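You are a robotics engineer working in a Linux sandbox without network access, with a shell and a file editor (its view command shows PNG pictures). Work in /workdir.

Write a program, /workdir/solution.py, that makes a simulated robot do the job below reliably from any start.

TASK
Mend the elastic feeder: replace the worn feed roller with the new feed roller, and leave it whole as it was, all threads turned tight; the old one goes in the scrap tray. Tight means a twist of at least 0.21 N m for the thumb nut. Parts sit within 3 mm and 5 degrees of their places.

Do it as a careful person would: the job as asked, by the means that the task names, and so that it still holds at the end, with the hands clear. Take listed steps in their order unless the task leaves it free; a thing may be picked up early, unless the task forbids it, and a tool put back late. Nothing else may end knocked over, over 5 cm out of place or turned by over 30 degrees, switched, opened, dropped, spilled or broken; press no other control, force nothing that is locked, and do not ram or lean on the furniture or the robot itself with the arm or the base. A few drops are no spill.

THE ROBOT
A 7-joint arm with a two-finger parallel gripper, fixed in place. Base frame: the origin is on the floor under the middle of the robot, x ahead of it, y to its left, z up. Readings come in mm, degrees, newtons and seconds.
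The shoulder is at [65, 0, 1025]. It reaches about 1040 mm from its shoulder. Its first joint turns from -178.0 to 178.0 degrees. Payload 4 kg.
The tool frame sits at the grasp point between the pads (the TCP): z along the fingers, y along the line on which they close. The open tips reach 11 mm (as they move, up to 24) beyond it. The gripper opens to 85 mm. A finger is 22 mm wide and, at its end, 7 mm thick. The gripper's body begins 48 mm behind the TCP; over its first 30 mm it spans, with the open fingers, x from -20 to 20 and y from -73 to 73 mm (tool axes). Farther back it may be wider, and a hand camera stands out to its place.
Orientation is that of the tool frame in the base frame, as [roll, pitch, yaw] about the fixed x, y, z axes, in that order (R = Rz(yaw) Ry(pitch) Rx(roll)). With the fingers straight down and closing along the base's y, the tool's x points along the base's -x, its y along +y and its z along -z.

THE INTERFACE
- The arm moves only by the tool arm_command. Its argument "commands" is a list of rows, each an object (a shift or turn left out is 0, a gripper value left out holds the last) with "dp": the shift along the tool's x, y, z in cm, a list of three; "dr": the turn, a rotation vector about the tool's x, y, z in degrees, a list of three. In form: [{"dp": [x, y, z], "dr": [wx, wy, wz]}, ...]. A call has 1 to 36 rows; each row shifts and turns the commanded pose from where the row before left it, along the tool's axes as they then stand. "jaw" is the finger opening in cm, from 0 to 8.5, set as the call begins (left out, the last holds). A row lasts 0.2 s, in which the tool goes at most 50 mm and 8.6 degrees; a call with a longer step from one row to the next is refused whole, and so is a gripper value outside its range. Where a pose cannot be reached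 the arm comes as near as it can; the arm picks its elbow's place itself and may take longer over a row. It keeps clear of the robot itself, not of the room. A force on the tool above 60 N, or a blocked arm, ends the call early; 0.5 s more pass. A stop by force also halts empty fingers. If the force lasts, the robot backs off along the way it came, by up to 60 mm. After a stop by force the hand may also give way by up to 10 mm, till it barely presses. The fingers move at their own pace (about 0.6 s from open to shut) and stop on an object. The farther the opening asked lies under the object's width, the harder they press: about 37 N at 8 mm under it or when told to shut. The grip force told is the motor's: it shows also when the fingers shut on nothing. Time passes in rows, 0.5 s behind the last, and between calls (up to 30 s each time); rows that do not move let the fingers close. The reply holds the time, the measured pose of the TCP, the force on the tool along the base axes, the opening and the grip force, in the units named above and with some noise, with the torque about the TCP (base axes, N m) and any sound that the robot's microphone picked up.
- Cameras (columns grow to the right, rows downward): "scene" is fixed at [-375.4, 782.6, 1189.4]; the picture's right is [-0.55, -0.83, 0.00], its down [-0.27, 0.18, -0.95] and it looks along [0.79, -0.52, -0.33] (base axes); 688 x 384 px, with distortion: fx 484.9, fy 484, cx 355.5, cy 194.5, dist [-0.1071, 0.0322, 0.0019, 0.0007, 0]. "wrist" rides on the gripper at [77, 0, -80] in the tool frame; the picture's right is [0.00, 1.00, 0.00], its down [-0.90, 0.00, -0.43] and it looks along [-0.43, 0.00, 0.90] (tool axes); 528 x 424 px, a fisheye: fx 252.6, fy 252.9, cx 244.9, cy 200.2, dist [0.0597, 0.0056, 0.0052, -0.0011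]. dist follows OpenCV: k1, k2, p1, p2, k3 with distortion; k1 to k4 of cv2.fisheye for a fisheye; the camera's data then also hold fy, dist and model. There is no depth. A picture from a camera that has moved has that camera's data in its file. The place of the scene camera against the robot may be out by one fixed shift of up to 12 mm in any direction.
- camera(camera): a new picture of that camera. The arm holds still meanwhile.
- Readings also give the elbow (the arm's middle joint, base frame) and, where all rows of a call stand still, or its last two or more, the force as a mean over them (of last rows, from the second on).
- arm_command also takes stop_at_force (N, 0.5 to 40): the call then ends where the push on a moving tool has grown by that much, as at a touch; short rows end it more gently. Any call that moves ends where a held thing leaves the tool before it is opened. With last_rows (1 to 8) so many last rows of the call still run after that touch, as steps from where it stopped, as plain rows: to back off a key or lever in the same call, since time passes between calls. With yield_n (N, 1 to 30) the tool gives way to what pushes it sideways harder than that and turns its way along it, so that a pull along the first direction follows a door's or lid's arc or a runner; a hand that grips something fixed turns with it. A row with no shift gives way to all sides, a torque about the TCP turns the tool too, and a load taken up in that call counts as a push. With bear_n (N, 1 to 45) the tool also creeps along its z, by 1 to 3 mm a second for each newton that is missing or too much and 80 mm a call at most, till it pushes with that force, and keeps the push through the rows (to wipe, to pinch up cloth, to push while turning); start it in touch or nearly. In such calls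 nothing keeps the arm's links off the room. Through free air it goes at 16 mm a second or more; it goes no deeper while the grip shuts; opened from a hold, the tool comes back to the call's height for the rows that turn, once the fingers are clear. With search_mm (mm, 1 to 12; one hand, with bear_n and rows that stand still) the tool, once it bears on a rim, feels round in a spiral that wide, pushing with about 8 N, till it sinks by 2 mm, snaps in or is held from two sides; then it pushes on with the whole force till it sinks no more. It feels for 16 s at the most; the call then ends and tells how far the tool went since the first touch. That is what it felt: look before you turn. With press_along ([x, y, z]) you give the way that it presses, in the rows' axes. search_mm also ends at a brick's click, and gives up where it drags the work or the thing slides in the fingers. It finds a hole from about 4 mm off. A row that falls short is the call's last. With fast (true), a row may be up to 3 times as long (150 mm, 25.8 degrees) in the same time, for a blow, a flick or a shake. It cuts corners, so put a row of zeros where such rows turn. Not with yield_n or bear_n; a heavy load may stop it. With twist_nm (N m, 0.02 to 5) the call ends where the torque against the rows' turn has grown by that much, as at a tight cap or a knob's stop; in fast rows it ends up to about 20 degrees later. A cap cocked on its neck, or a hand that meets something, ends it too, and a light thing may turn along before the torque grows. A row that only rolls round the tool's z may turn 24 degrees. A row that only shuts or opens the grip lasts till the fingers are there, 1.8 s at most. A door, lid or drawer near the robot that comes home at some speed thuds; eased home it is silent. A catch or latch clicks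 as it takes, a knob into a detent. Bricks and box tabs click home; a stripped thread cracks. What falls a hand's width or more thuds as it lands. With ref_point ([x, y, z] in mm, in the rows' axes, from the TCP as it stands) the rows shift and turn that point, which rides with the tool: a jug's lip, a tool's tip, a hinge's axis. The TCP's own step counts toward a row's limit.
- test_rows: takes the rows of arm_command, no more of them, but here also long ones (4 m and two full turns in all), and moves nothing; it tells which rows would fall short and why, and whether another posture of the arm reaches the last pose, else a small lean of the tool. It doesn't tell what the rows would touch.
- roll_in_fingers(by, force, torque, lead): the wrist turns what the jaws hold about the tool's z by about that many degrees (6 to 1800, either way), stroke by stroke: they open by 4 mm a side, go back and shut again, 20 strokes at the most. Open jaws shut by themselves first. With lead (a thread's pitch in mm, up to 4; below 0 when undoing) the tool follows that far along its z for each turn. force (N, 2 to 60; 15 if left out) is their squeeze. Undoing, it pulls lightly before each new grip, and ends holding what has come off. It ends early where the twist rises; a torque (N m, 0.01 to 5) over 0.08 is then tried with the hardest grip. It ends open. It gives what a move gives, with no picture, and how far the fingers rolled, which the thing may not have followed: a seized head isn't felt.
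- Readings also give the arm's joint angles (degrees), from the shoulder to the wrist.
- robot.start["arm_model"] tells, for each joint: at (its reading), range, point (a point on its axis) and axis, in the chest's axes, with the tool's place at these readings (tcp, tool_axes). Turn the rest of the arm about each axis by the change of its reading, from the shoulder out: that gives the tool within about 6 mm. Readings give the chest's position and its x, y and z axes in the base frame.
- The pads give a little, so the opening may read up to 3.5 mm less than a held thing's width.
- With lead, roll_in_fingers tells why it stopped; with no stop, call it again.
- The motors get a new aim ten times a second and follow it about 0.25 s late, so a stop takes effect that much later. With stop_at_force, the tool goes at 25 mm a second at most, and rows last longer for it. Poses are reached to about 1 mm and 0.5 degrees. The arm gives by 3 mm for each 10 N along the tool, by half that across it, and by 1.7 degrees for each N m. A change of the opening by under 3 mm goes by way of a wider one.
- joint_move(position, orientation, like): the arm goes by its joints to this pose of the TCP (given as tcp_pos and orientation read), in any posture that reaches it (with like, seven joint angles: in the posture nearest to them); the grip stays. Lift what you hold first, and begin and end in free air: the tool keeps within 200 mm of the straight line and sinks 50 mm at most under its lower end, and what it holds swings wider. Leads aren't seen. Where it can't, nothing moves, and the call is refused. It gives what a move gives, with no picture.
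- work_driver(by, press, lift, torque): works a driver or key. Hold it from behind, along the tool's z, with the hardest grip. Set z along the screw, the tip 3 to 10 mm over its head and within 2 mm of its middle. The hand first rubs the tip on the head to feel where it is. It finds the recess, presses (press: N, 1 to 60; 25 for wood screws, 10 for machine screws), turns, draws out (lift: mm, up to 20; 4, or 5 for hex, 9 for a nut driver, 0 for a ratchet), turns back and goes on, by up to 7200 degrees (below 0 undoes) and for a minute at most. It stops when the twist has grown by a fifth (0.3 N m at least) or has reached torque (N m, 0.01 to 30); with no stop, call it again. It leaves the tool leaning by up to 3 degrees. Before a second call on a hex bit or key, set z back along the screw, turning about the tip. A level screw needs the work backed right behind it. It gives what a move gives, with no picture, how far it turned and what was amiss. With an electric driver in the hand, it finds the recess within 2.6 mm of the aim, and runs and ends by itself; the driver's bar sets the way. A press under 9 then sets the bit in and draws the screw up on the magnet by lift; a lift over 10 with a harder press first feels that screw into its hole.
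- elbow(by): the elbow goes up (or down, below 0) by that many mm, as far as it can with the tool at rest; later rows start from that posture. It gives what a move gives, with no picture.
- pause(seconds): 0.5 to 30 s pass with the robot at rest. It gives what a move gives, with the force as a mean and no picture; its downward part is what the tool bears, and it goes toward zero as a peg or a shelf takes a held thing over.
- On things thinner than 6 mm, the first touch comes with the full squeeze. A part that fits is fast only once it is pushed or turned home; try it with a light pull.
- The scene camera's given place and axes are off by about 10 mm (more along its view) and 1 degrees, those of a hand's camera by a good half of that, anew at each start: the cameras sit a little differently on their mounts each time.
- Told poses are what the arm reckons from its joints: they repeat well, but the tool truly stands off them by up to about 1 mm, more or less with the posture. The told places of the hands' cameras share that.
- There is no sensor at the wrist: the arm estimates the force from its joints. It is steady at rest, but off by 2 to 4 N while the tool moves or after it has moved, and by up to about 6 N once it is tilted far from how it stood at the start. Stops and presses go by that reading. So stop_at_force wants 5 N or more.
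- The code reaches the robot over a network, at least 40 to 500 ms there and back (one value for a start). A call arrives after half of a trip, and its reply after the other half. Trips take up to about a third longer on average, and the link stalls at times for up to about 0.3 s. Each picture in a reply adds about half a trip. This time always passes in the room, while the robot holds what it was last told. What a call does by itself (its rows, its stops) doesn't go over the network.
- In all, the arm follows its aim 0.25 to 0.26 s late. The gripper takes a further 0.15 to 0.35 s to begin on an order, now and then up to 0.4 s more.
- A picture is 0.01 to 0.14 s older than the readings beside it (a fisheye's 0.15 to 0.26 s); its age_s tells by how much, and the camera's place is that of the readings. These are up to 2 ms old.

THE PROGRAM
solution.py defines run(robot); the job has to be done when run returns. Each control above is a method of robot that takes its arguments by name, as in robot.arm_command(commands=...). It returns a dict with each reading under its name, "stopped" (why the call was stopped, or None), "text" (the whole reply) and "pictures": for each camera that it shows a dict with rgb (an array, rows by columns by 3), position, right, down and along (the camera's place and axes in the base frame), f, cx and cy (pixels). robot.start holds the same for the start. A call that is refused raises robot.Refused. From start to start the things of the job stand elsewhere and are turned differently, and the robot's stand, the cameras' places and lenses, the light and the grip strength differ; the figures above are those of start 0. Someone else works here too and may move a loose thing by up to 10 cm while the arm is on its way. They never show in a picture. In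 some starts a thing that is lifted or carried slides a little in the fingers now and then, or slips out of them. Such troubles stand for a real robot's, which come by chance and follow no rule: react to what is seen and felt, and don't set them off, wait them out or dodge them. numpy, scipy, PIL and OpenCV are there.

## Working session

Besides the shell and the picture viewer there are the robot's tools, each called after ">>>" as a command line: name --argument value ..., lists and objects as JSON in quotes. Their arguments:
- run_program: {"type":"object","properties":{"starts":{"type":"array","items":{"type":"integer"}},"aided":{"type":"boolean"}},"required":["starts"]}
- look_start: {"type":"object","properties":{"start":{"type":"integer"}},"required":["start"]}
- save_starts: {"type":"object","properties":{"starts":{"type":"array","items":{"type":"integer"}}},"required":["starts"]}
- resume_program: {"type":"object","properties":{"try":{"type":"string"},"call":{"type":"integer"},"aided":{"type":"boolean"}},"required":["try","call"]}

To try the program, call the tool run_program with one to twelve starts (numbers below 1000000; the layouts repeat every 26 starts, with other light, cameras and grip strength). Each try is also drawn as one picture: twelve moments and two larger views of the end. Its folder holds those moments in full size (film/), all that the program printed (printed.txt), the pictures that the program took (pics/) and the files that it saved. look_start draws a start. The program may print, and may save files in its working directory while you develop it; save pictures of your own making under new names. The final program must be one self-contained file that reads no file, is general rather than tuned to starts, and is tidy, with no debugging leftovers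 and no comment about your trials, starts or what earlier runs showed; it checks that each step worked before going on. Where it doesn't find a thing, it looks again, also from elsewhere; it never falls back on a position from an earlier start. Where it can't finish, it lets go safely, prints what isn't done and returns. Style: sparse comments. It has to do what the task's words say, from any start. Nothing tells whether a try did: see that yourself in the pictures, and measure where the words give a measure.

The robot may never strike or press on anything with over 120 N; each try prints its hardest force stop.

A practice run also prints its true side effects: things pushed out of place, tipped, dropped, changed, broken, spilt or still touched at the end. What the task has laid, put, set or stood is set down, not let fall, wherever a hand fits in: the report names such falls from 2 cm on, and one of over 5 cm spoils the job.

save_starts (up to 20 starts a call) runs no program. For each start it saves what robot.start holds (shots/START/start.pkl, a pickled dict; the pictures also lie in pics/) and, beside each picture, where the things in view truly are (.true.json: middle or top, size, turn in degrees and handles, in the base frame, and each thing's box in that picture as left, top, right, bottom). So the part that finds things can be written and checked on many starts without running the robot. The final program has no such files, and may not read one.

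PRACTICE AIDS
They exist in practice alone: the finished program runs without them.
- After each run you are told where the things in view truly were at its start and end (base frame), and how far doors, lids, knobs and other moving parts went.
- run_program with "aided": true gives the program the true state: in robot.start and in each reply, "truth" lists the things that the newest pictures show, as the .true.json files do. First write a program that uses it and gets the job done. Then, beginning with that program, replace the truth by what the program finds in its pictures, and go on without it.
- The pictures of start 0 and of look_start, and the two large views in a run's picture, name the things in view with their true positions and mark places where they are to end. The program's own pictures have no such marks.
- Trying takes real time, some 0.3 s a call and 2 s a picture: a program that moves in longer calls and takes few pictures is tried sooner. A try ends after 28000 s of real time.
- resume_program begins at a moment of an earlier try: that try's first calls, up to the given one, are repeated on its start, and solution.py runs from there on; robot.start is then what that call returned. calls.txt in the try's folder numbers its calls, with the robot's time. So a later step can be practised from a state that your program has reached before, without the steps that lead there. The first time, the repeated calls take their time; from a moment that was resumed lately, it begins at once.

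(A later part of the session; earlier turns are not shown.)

View /workdir/dev/sc0.png

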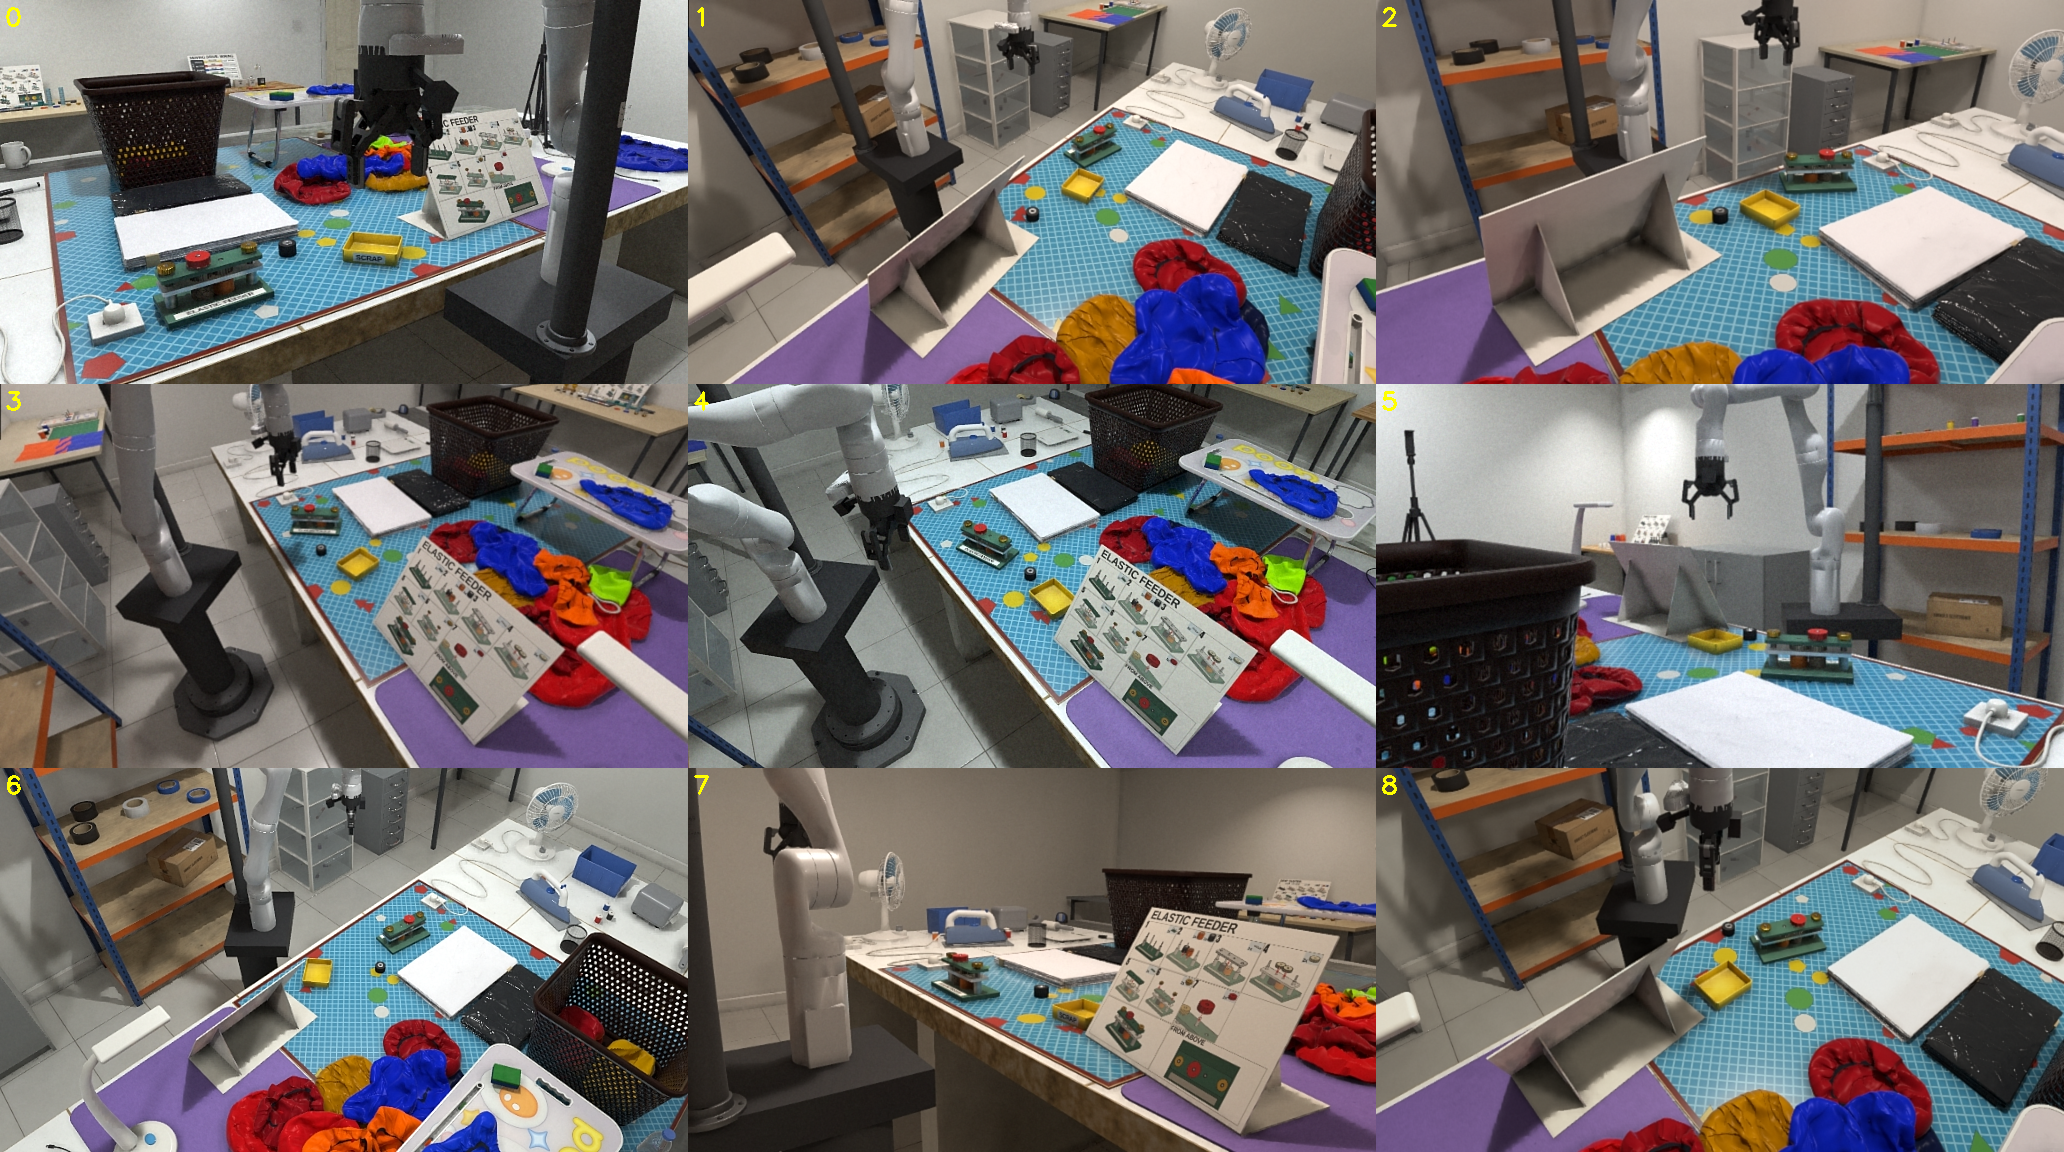

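View /workdir/dev/sc1.png

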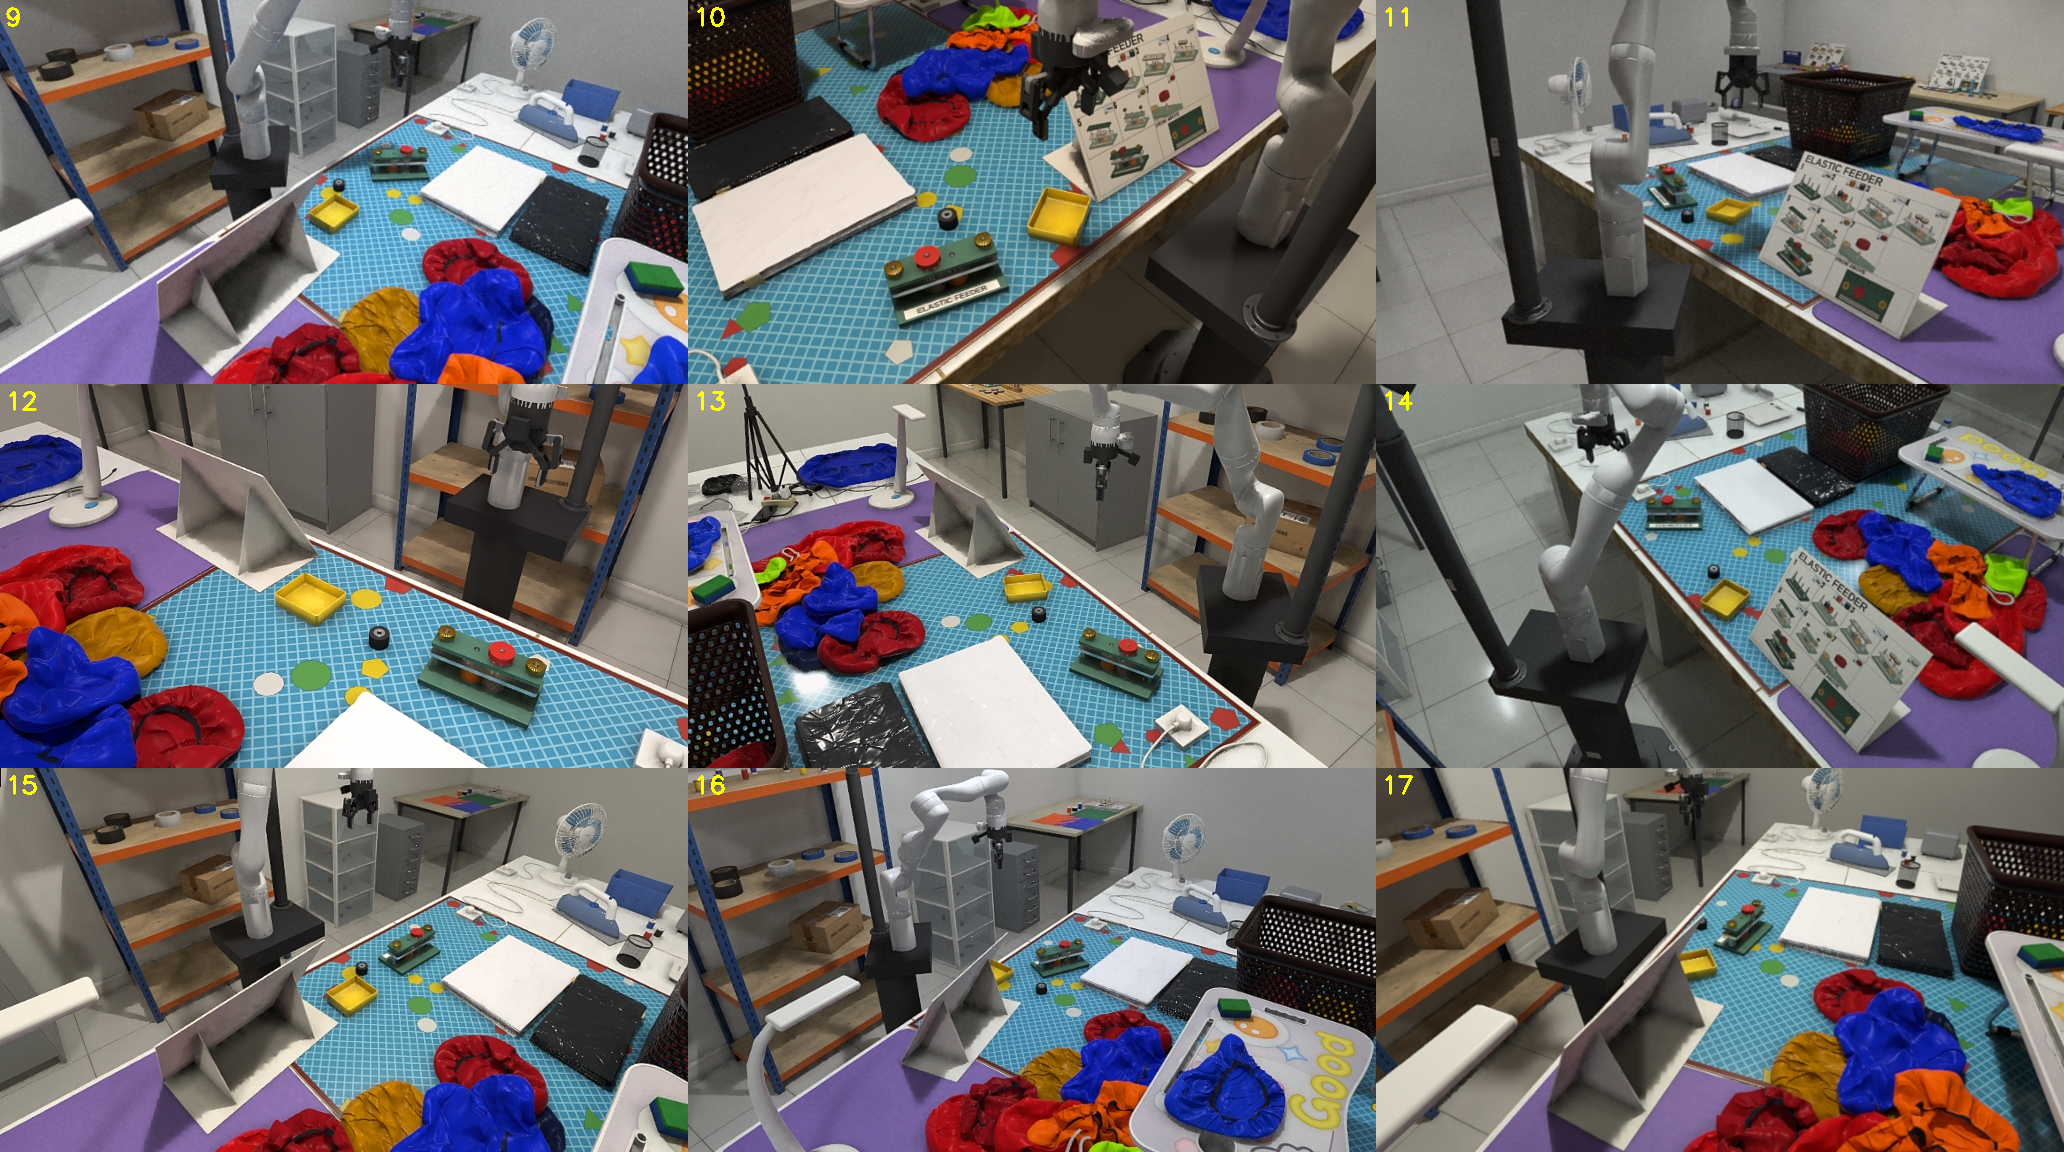

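View /workdir/dev/sc2.png

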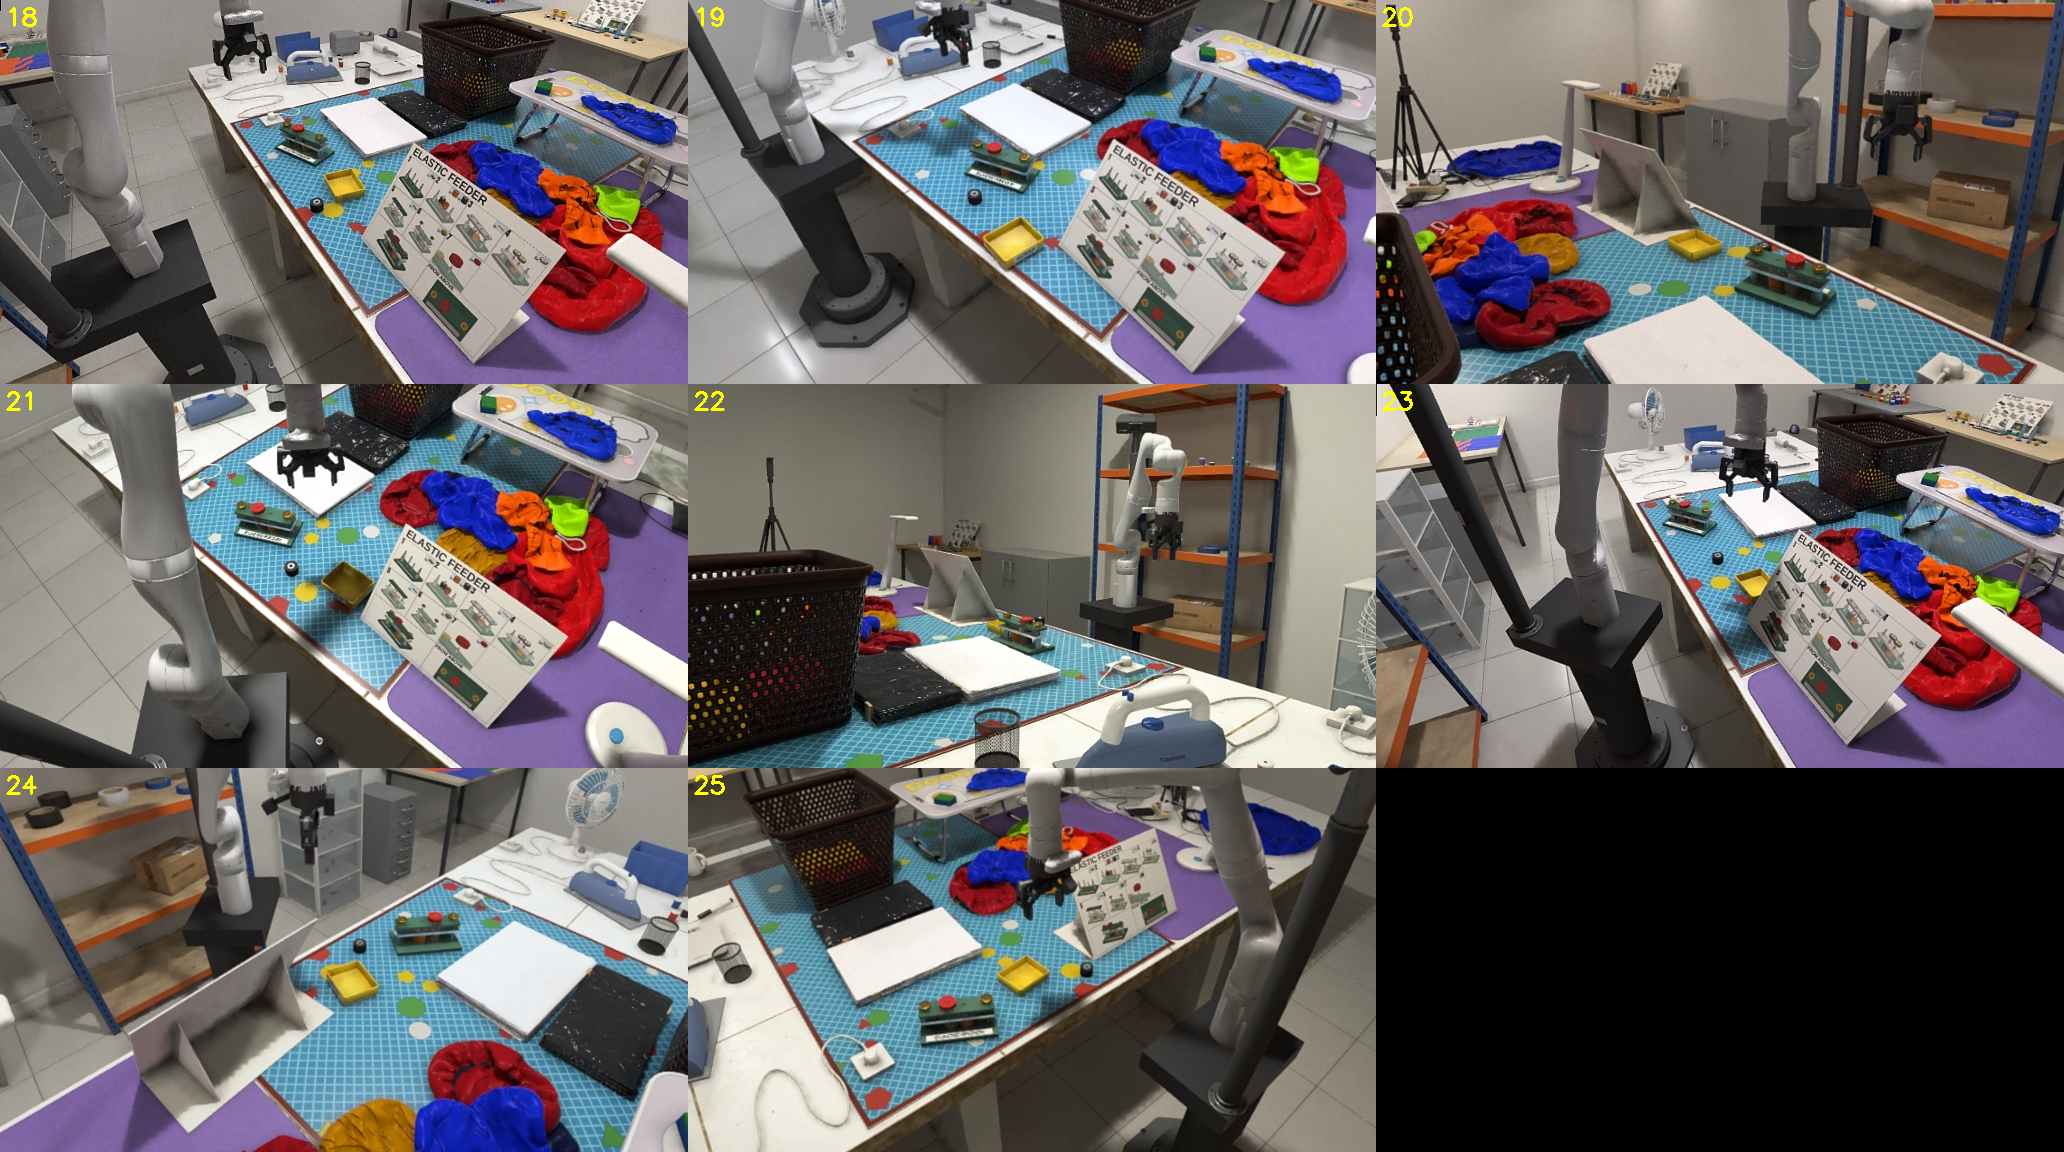

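View /workdir/dev/wr0.png

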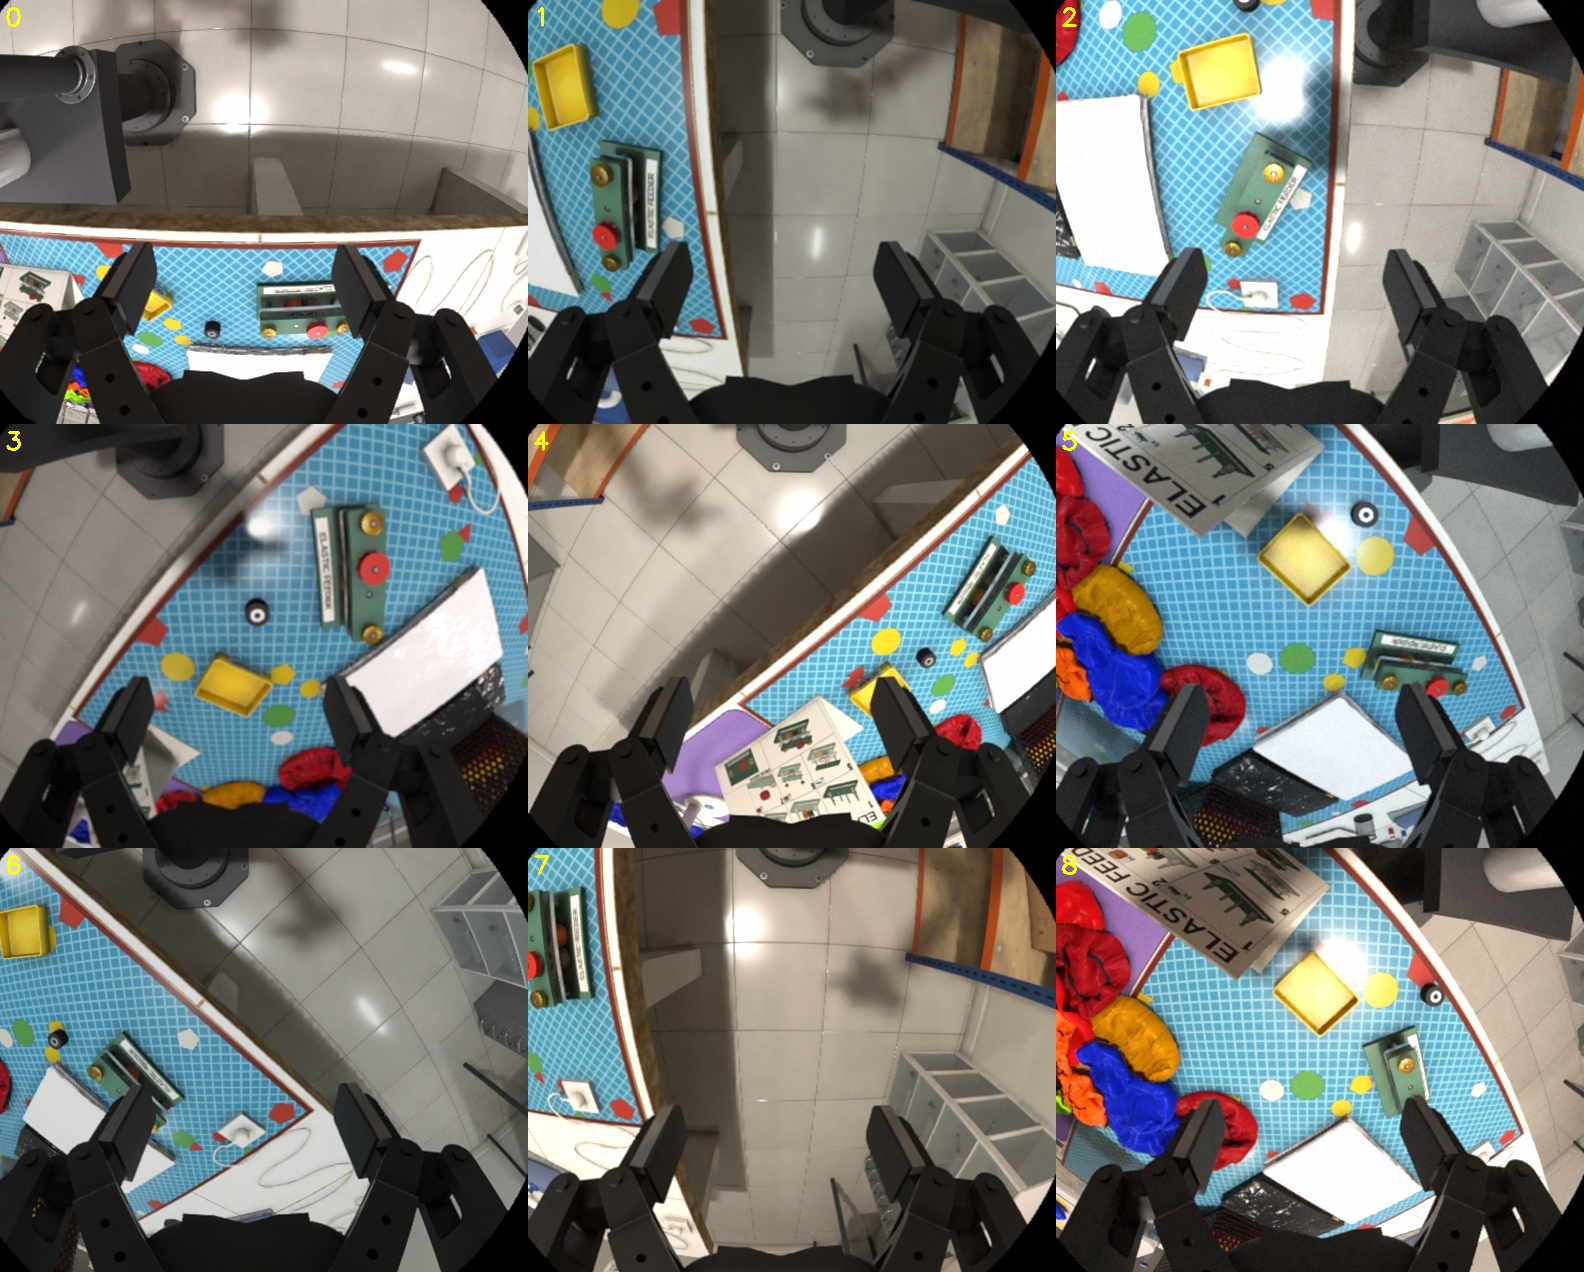

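```bash
cd /workdir; cat > dev/lib0.py <<'E'
import numpy as np, cv2, json, os, sys, pickle
from scipy.spatial.transform import Rotation as Rot

def pose(r):
    return np.array(r['tcp_pos'],float), Rot.from_euler('xyz', r['orientation'], degrees=True).as_matrix()

def down(yaw):
    # tool x along yaw
    c,s=np.cos(np.radians(yaw)),np.sin(np.radians(yaw))
    return np.array([[c,s,0],[s,-c,0],[0,0,-1.]])

def rows_between(p0,R0,p1,R1,step=40,turn=8):
    rv=Rot.from_matrix(R0.T@R1).as_rotvec(degrees=True)
    n=int(max(1,np.ceil(np.linalg.norm(p1-p0)/step),np.ceil(np.linalg.norm(rv)/turn)))
    rows=[];R=R0
    for i in range(n):
        rows.append({'dp':(R.T@(p1-p0)/n/10).tolist(),'dr':(rv/n).tolist()})
        R=R@Rot.from_rotvec(rv/n,degrees=True).as_matrix()
    return rows

class Arm:
    def __init__(s,robot):
        s.robot=robot; s.r=robot.start
    def go(s,p,R=None,step=40,**kw):
        p0,R0=pose(s.r)
        if R is None: R=R0
        rows=rows_between(p0,R0,np.array(p,float),R,step)
        while rows:
            s.r=s.robot.arm_command(commands=rows[:36],**kw); rows=rows[36:]
            if s.r['stopped']: print('STOP',s.r['stopped']); break
        p2,R2=pose(s.r)
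        print('go',np.round(p,1),'err',np.round(p2-p,2),np.round(Rot.from_matrix(R2@R.T).as_rotvec(degrees=True),2),'F',s.r['wrist_force'],s.r['ft_torque'],'t',s.r['time'],s.r['joint angles'])
        return s.r
    def pic(s,c='wrist'):
        s.r=s.robot.camera(camera=c)
        return s.r['pictures'][c]
def thing(r,name):
    return [t for t in r['truth'] if t['name']==name]
E
cat dev/lib0.py > solution.py; cat >> solution.py <<'E'
def look_pose(target, dist, az, el):
    # camera axis pointing at target
    d=-np.array([np.cos(np.radians(az))*np.cos(np.radians(el)),np.sin(np.radians(az))*np.cos(np.radians(el)),np.sin(np.radians(el))])
    right=np.array([-np.sin(np.radians(az)),np.cos(np.radians(az)),0.])
    right=-right
    dn=np.cross(d,right)
    C=np.array([right,dn,d]).T
    Ct=np.array([[0,1,0],[-0.9021,0,-0.4315],[-0.4315,0,0.9021]]).T
    R=C@Ct.T
    return target-d*dist-R@np.array([77,0,-80.]),R
def run(robot):
    print(os.getcwd(), os.listdir('.'), os.path.exists('/workdir/dev'))
    print(robot.start.keys()); print(robot.start['truth'])
    print([a for a in dir(robot) if not a.startswith('_')])
    a=Arm(robot)
    tr=robot.start['truth']
    if isinstance(tr,dict): tr=tr['things']
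    b=[t for t in tr if t['name']=='elastic feeder base'][0]
    c=np.array(b['centre'])
    L=np.array([70.,-521,837])
    a.go([250,-330,1055],down(180))
    print(a.r['text']); print(a.r.keys())
    for yaw in (130,):
        a.go([230,-330,1055],down(yaw)); a.pic()
    # leaflet
    az=138
    for dist,off in ((330,0),(240,80),(240,-80)):
        d=np.array([np.cos(np.radians(az)),np.sin(np.radians(az)),0])
        side=np.array([-d[1],d[0],0])
        z=-(d*np.cos(np.radians(50))+np.array([0,0,1])*np.sin(np.radians(50)))
        x=np.array([0,0,1.])-z*z[2]; x/=np.linalg.norm(x)
        R=np.array([x,np.cross(z,x),z]).T
        al=R@np.array([-0.4315,0,0.9021])
        p=L+side*off-al*dist-R@np.array([77,0,-80.])
        print(p)
        try:
            a.r=robot.joint_move(position=p.tolist(),orientation=Rot.from_matrix(R).as_euler('xyz',degrees=True).tolist())
            print(a.r['text'])
        except robot.Refused as e: print(e)
        a.pic()
E
```

```text
(no output)
```

>>> run_program --starts '[5]' --aided true

```text
start 5: the program ran to its end; ended at 21 s after 9 calls; force stops 0; side effects: none; picture: runs/004_start5/film.png
truly, at the start (base frame, mm): elastic feeder base middle [522.0, -109.0, 754.0], turned -100.0 degrees; feed roller middle [243.0, -239.0, 719.0], turned 159.0 degrees; pinch roller middle [519.0, -129.0, 735.0], turned -100.0 degrees; bearing plate middle [522.0, -109.0, 758.0], turned -100.0 degrees; gear middle [526.0, -89.0, 768.0], turned -100.0 degrees; gear middle [519.0, -129.0, 768.0], turned -92.0 degrees; top plate middle [522.0, -109.0, 781.0], turned -100.0 degrees; hand wheel middle [526.0, -89.0, 794.0], turned -100.0 degrees; thumb nut middle [536.0, -32.0, 792.0], turned -100.0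 degrees; thumb nut middle [509.0, -186.0, 792.0], turned -100.0 degrees; worn feed roller middle [526.0, -89.0, 735.0], turned -100.0 degrees; scrap top [318.0, -332.0, 708.0], turned -135.0 degrees; scrap tray middle [318.0, -332.0, 720.0], turned -135.0 degrees; leaflet middle [70.0, -521.0, 837.0], turned -132.0 degrees
truly, at the end (base frame, mm): elastic feeder base middle [522.0, -109.0, 754.0], turned -100.0 degrees; feed roller middle [243.0, -239.0, 719.0], turned 159.0 degrees; pinch roller middle [519.0, -129.0, 735.0], turned -100.0 degrees; bearing plate middle [522.0, -109.0, 758.0], turned -100.0 degrees; gear middle [526.0, -89.0, 768.0], turned -100.0 degrees; gear middle [519.0, -129.0, 768.0], turned -92.0 degrees; top plate middle [522.0, -109.0, 781.0], turned -100.0 degrees; hand wheel middle [526.0, -89.0, 794.0], turned -100.0 degrees; thumb nut middle [536.0, -32.0, 792.0], turned -100.0 degrees; thumb nut middle [509.0, -186.0, 792.0], turned -100.0 degrees; worn feed roller middle [526.0, -89.0, 735.0], turned -100.0 degrees; leaflet middle [70.0, -521.0, 837.0], turned -132.0 degrees; scrap tray middle [318.0, -332.0, 720.0], turned -135.0 degrees
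{'name': 'scrap tray', 'centre': [318.0, -332.0, 720.0], 'size': [120.0, 100.0, 32.0], 'yaw': -135.0, 'tilt': 0, 'foot_top_z': [704.0, 736.0]}, {'name': 'leaflet', 'centre': [70.0, -521.0, 837.0], 'size': [420.0, 193.0, 265.0], 'yaw': -132.0, 'tilt': 0, 'foot_top_z': [704.0, 969.0]}]
['Refused', 'start']
go [ 250 -330 1055] err [-0.6  0.5  0.2] [ 0.  -0.2  0.1] F [1.3, -1.6, 1.1] [0.27, -0.04, -0.05] t 1.1 [-58.2, 10.0, 2.7, 93.7, -0.7, 76.1, -118.9]
time: 1.1
tcp_pos: [249.4, -329.5, 1055.2]
orientation: [-180.0, 0.2, -179.9]
wrist_force: [1.3, -1.6, 1.1]
ft_torque: [0.27, -0.04, -0.05]
gripper_width: 85.2
grip_force: 0.0
joint angles: [-58.2, 10.0, 2.7, 93.7, -0.7, 76.1, -118.9]
elbow: [94.0, -65.0, 1439.1]
joints allow a turn about the tool's z of: [60.0, -360.0]
chest position: [0.2, 0.0, 1024.9]
chest axes: [[1.0, 0.0, 0.0], [0.0, 1.0, 0.0], [0.0, 0.0, 1.0]]
dict_keys(['stopped', 'text', 'time', 'tcp_pos', 'orientation', 'wrist_force', 'ft_torque', 'gripper_width', 'grip_force', 'joint angles', 'elbow', "joints allow a turn about the tool's z of", 'chest position', 'chest axes', 'truth', 'pictures'])
go [ 230 -330 1055] err [ 0.9 -0.1  0.1] [-0.1   0.44 -0.3 ] F [1.5, -1.7, -0.3] [0.41, 0.12, 0.13] t 3.2 [-53.7, 9.0, 10.4, 95.0, -1.2, 76.2, -166.0]
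[   3.23966876 -460.88872775 1045.79760869]
time: 15.9
tcp_pos: [3.5, -460.6, 1045.4]
orientation: [-179.9, -40.1, -42.3]
wrist_force: [2.8, -0.4, -2.0]
ft_torque: [-0.14, -0.18, 0.06]
gripper_width: 85.2
grip_force: 0.0
joint angles: [3.7, -34.1, 100.4, 105.0, -2.1, 47.2, 64.0]
elbow: [-169.9, -27.9, 1377.0]
chest position: [0.2, 0.0, 1024.9]
chest axes: [[1.0, 0.0, 0.0], [0.0, 1.0, 0.0], [0.0, 0.0, 1.0]]
[ -33.61613532 -535.35423107  958.64056958]
time: 17.9
tcp_pos: [-33.0, -535.5, 958.3]
orientation: [179.9, -40.2, -41.8]
wrist_force: [2.9, -0.3, -0.2]
ft_torque: [-0.06, 0.0, 0.06]
gripper_width: 85.2
grip_force: 0.1
joint angles: [18.1, -49.5, 111.3, 97.5, 12.4, 41.6, 60.5]
elbow: [-236.1, -112.0, 1303.1]
chest position: [0.2, 0.0, 1024.9]
chest axes: [[1.0, 0.0, 0.0], [0.0, 1.0, 0.0], [0.0, 0.0, 1.0]]
[  73.44476169 -416.45105899  958.64056958]
time: 20.5
tcp_pos: [73.8, -416.4, 959.2]
orientation: [179.9, -40.3, -42.2]
wrist_force: [3.0, -2.5, -1.4]
ft_torque: [0.15, -0.13, 0.12]
gripper_width: 85.2
grip_force: 0.0
joint angles: [6.3, -39.3, 97.3, 126.0, 12.4, 24.4, 49.2]
elbow: [-199.1, -41.0, 1354.1]
chest position: [0.2, 0.0, 1024.9]
chest axes: [[1.0, 0.0, 0.0], [0.0, 1.0, 0.0], [0.0, 0.0, 1.0]]
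```

```bash
cd /workdir; ls -R runs/004_start5; head -c 1500 runs/004_start5/printed.txt; cat runs/004_start5/calls.txt
```

```text
runs/004_start5:
calls.txt
film
film.png
pics
printed.txt
solution.py

runs/004_start5/film:
00_0s.png
01_0s.png
02_0s.png
03_16s.png
04_16s.png
05_16s.png
06_16s.png
07_16s.png
08_16s.png
09_21s.png
10_21s.png
11_21s.png

runs/004_start5/pics:
000_scene.json
000_scene.png
000_wrist.json
000_wrist.png
003_wrist.json
003_wrist.png
006_wrist.json
006_wrist.png
008_wrist.json
008_wrist.png
010_wrist.json
010_wrist.png
/workdir/runs/004_start5 ['.link', 'solution.py', 'printed.txt', 'pics'] True
dict_keys(['stopped', 'text', 'time', 'tcp_pos', 'orientation', 'wrist_force', 'ft_torque', 'gripper_width', 'grip_force', 'joint angles', 'elbow', 'chest position', 'chest axes', 'truth', 'pictures', 'arm_model'])
[{'name': 'elastic feeder base', 'centre': [522.0, -109.0, 754.0], 'size': [200.0, 112.0, 101.0], 'yaw': -100.0, 'tilt': 0, 'foot_top_z': [704.0, 805.0]}, {'name': 'feed roller', 'centre': [243.0, -239.0, 719.0], 'size': [40.0, 39.0, 30.0], 'yaw': 159.0, 'tilt': 0, 'foot_top_z': [704.0, 734.0]}, {'name': 'pinch roller', 'centre': [519.0, -129.0, 735.0], 'size': [40.0, 39.0, 30.0], 'yaw': -100.0, 'tilt': 0, 'foot_top_z': [720.0, 750.0]}, {'name': 'bearing plate', 'centre': [522.0, -109.0, 758.0], 'size': [190.0, 52.0, 8.0], 'yaw': -100.0, 'tilt': 0, 'foot_top_z': [754.0, 762.0]}, {'name': 'gear', 'centre': [526.0, -89.0, 768.0], 'size': [40.0, 39.0, 12.0], 'yaw': -100.0, 'tilt': 0, 'foot_top_z': [762.0, 774.0]}, {'name': 'gear', 'centre': [519.0, -129.0, 768.0], 'size': [40.0, 39.0, 12.0], 'yaw': -92.0, 'tilt': 0, 'foot_top_z': [762.0, 774.0]}, {'name': 'top plate', 'centre': [522.0, -109.0, 781.0], 'size': [190.0, 52.0, 8.0], 'yaw': -100.0,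 'tilt': 0, 'foot_top_z': [777.0, 785.0]}, {'name': 'hand wheel', 'centre': [526.0, -89.0, 794.0], 'size': [44.0, 44.0, 18.0], 'yaw': -100.0, 'tilt': 0, 'foot_top_z': [785.0, 803.0]}, {'name': 'thumb nut', 'centre': [536.0, -32.0, 792.0], 'size': [30.0,1 1.1 s arm_command
2 3.2 s arm_command
3 3.4 s camera
4 15.9 s joint_move
5 16.1 s camera
6 17.9 s joint_move
7 18.1 s camera
8 20.5 s joint_move
9 20.7 s camera
```

```bash
cd /workdir; cat > dev/mont.py <<'E'
import sys, cv2, numpy as np
# mont.py out cols scale [crop x0,y0,x1,y1] files...
out=sys.argv[1]; cols=int(sys.argv[2]); sc=float(sys.argv[3]); fs=sys.argv[4:]
crop=None
if ',' in fs[0]: crop=list(map(int,fs[0].split(','))); fs=fs[1:]
ims=[]
for f in fs:
    im=cv2.imread(f)
    if crop: im=im[crop[1]:crop[3],crop[0]:crop[2]]
    im=cv2.resize(im,None,fx=sc,fy=sc,interpolation=cv2.INTER_CUBIC if sc>1 else cv2.INTER_AREA)
    cv2.putText(im,'/'.join(f.split('/')[-3:]).replace('/pics','').replace('.png',''),(3,14),0,0.45,(0,255,255),1)
    ims.append(im)
h=max(i.shape[0] for i in ims); w=max(i.shape[1] for i in ims)
ims=[cv2.copyMakeBorder(i,0,h-i.shape[0],0,w-i.shape[1],0) for i in ims]
while len(ims)%cols: ims.append(np.zeros_like(ims[0]))
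cv2.imwrite(out,np.vstack([np.hstack(ims[i:i+cols]) for i in range(0,len(ims),cols)]))
E
python3 dev/mont.py dev/m.png 2 2 0,0,528,330 runs/004_start5/pics/0{06,08,10}_wrist.png
```

```text
(no output)
```

View /workdir/dev/m.png

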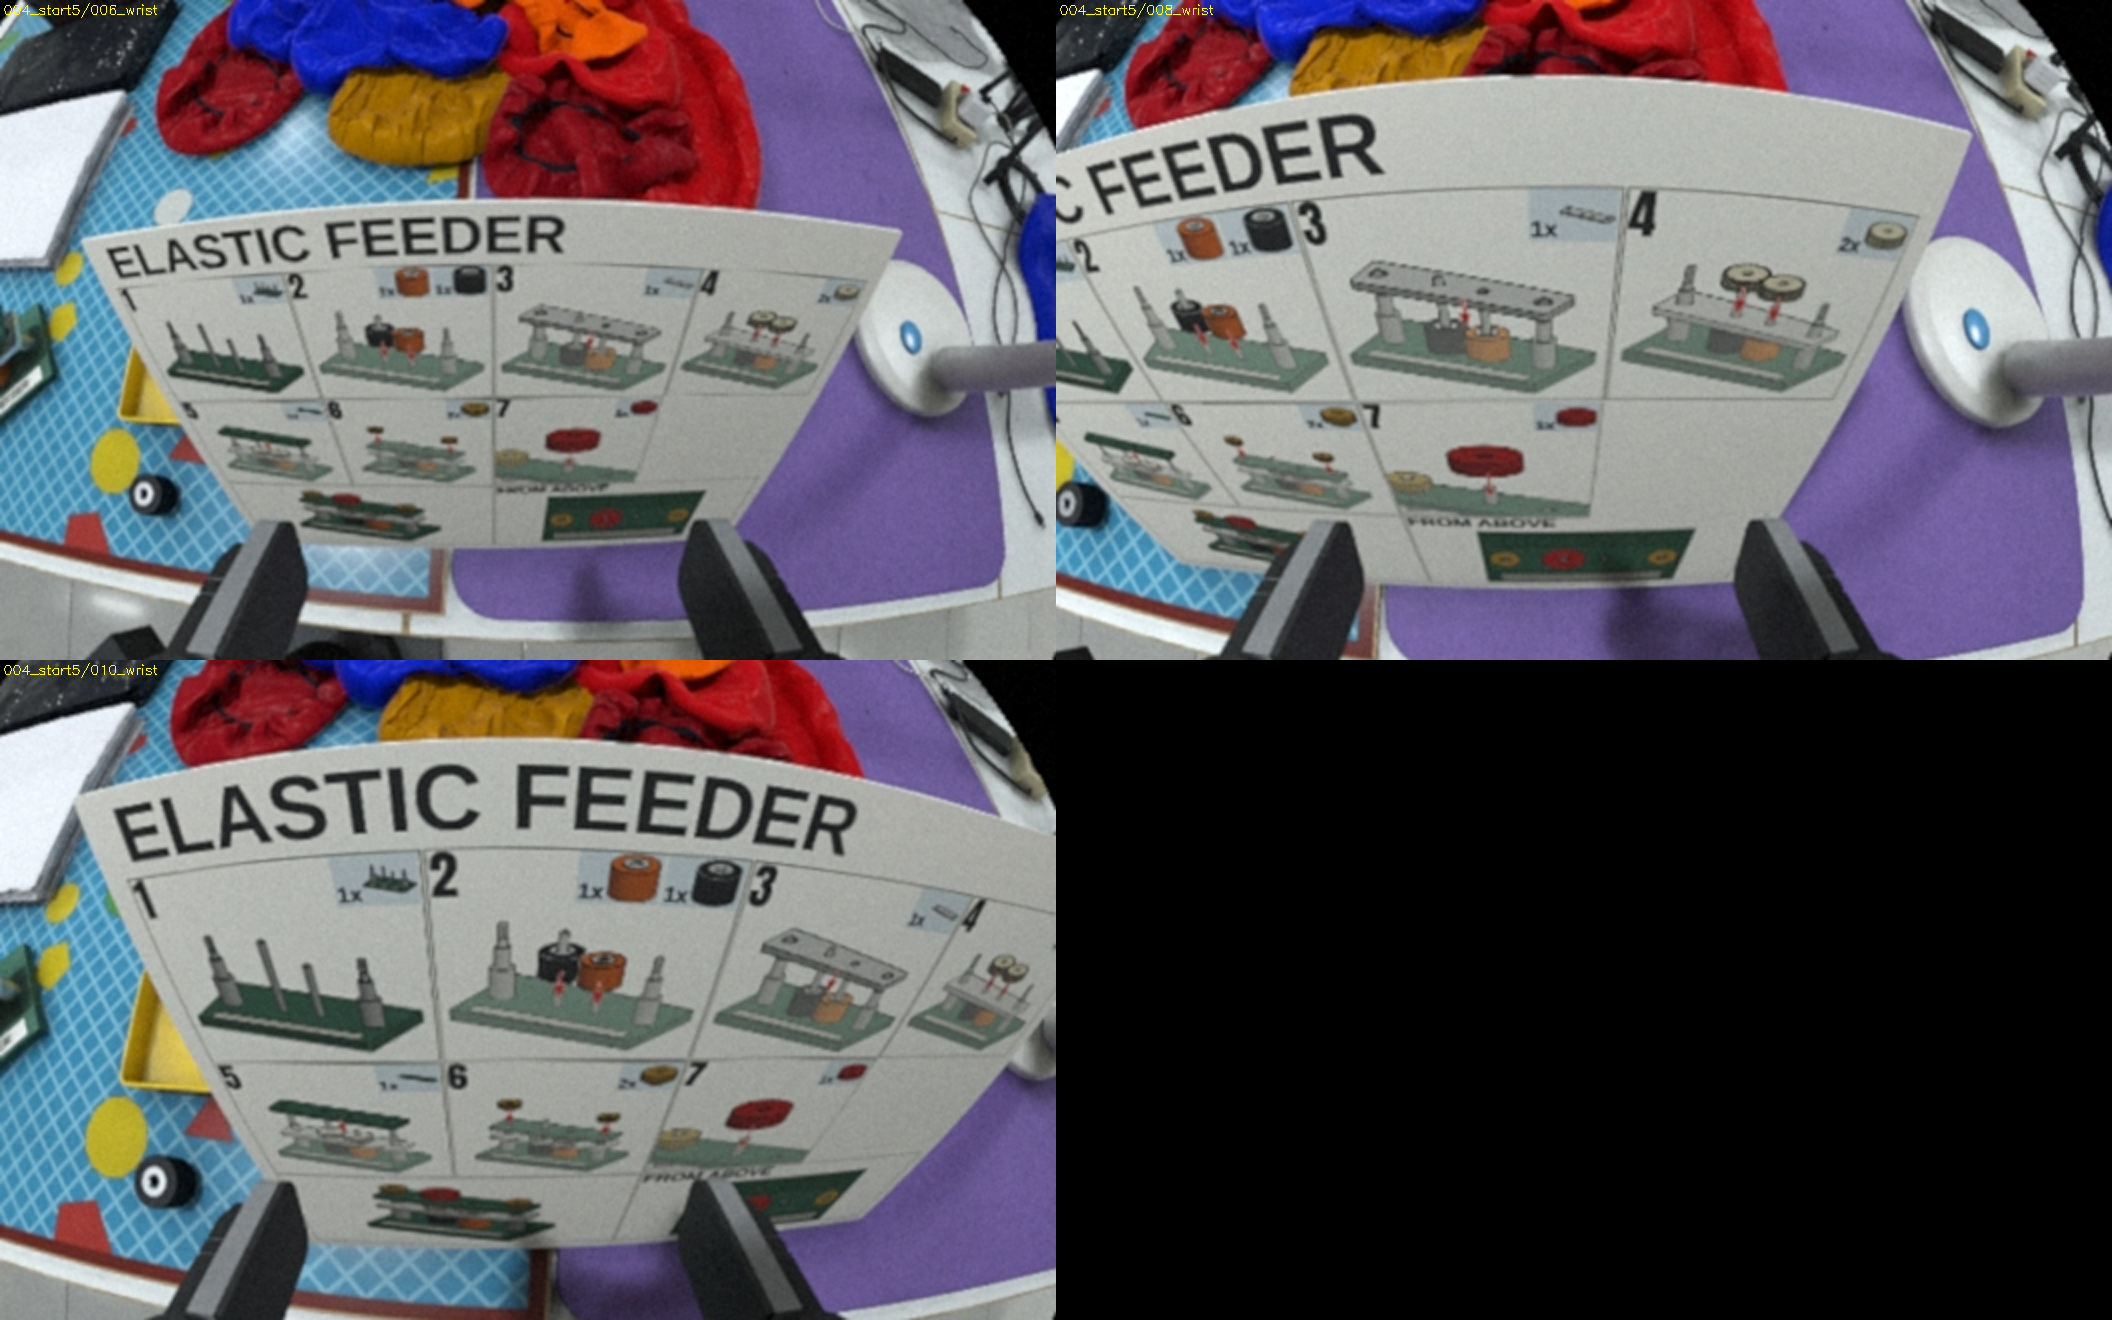

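```bash
cd /workdir; cat dev/lib0.py > solution.py; cat >> solution.py <<'E'
def run(robot):
    a=Arm(robot)
    b=thing(robot.start,'elastic feeder base')[0]
    c=np.array(b['centre']); yaw=b['yaw']
    u=np.array([np.cos(np.radians(yaw)),np.sin(np.radians(yaw)),0]); v=np.array([-u[1],u[0],0]); Z=np.array([0,0,1.])
    R=down(yaw-90)
    c[2]=704
    a.go(c+Z*220,R); a.pic()
    a.go(c+Z*140+v*30,R); a.pic()
    a.go(c+Z*125+v*40-u*60,R); a.pic()
    a.go(c+Z*125+v*40+u*60,R); a.pic()
    a.go(c+Z*140-v*90,R)
    a.go(c+Z*60-v*100,R); a.pic()
    Rt=Rot.from_rotvec(u*35,degrees=True).as_matrix()@R
    a.go(c+Z*30-v*105,Rt); a.pic()
    a.go(c+Z*30-v*105-u*50,Rt); a.pic()
    a.go(c+Z*200-v*105-u*50,R)
    f=np.array(thing(robot.start,'feed roller')[0]['centre'])
    a.go(f+Z*150,R)
    a.go(f+Z*40+v*20,R); a.pic()
    a.go(f+Z*150,R)
E
```

```text
(no output)
```

>>> run_program --starts '[15]' --aided true

```text
start 15: the program crashed; ended at 3 s after 2 calls; force stops 0; side effects: none; picture: runs/005_start15/film.png
truly, at the start (base frame, mm): elastic feeder base middle [490.0, 330.0, 754.0], turned -92.0 degrees; feed roller middle [437.0, 148.0, 719.0], turned -106.0 degrees; pinch roller middle [489.0, 310.0, 735.0], turned -92.0 degrees; bearing plate middle [490.0, 330.0, 758.0], turned -92.0 degrees; top plate middle [490.0, 330.0, 781.0], turned -92.0 degrees; hand wheel middle [490.0, 351.0, 794.0], turned -92.0 degrees; thumb nut middle [493.0, 408.0, 792.0], turned -92.0 degrees; thumb nut middle [486.0, 253.0, 792.0], turned -92.0 degrees; worn feed roller middle [490.0, 351.0, 735.0], turned -92.0 degrees; scrap top [510.0, 40.0, 708.0], turned -90.0 degrees
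truly, at the end (base frame, mm): elastic feeder base middle [490.0, 330.0, 754.0], turned -92.0 degrees; feed roller middle [437.0, 148.0, 719.0], turned -106.0 degrees; pinch roller middle [489.0, 310.0, 735.0], turned -92.0 degrees; bearing plate middle [490.0, 330.0, 758.0], turned -92.0 degrees; top plate middle [490.0, 330.0, 781.0], turned -92.0 degrees; hand wheel middle [490.0, 351.0, 794.0], turned -92.0 degrees; thumb nut middle [493.0, 408.0, 792.0], turned -92.0 degrees; thumb nut middle [486.0, 253.0, 792.0], turned -92.0 degrees; worn feed roller middle [490.0, 351.0, 735.0], turned -92.0 degrees; scrap top [510.0, 40.0, 708.0], turned -90.0 degrees; scrap tray middle [510.0, 40.0, 720.0], turned -90.0 degrees; poly mailer middle [798.0, 480.0, 734.0], its own corners [[922.0, 273.0, 733.0], [941.0, 673.0, 735.0], [674.0, 687.0, 733.0], [655.0, 287.0, 733.0]], 100% lying open; banded mailer bundle middle [800.0, 480.0, 718.0], turned 86.0 degrees
go [490. 330. 924.] err [ 0.2 -0.3 -0.7] [-0.09  0.3   0.2 ] F [0.0, -1.2, 1.2] [0.3, 0.13, -0.07] t 2.6 [41.3, 37.4, 7.1, 76.5, -4.8, 66.7, 144.5]
Traceback (most recent call last):
  File "solution.py", line 47, in run
    a.go(c+Z*140+v*30,R); a.pic()
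    ~~~~^^^^^^^^^^^^^^^^
  File "solution.py", line 25, in go
    p0,R0=pose(s.r)
          ~~~~^^^^^
  File "solution.py", line 5, in pose
    return np.array(r['tcp_pos'],float), Rot.from_euler('xyz', r['orientation'], degrees=True).as_matrix()
                    ~^^^^^^^^^^^
KeyError: 'tcp_pos'
```

```bash
cd /workdir; python3 - <<'E'
for f in ('dev/lib0.py','solution.py'):
    s=open(f).read()
    s=s.replace("""        s.r=s.robot.camera(camera=c)
        return s.r['pictures'][c]""","""        s.c=s.robot.camera(camera=c)
        return s.c['pictures'][c]""")
    open(f,'w').write(s)
E
echo "    print(a.c.keys(), a.c['text'])" >> solution.py
```

```text
(no output)
```

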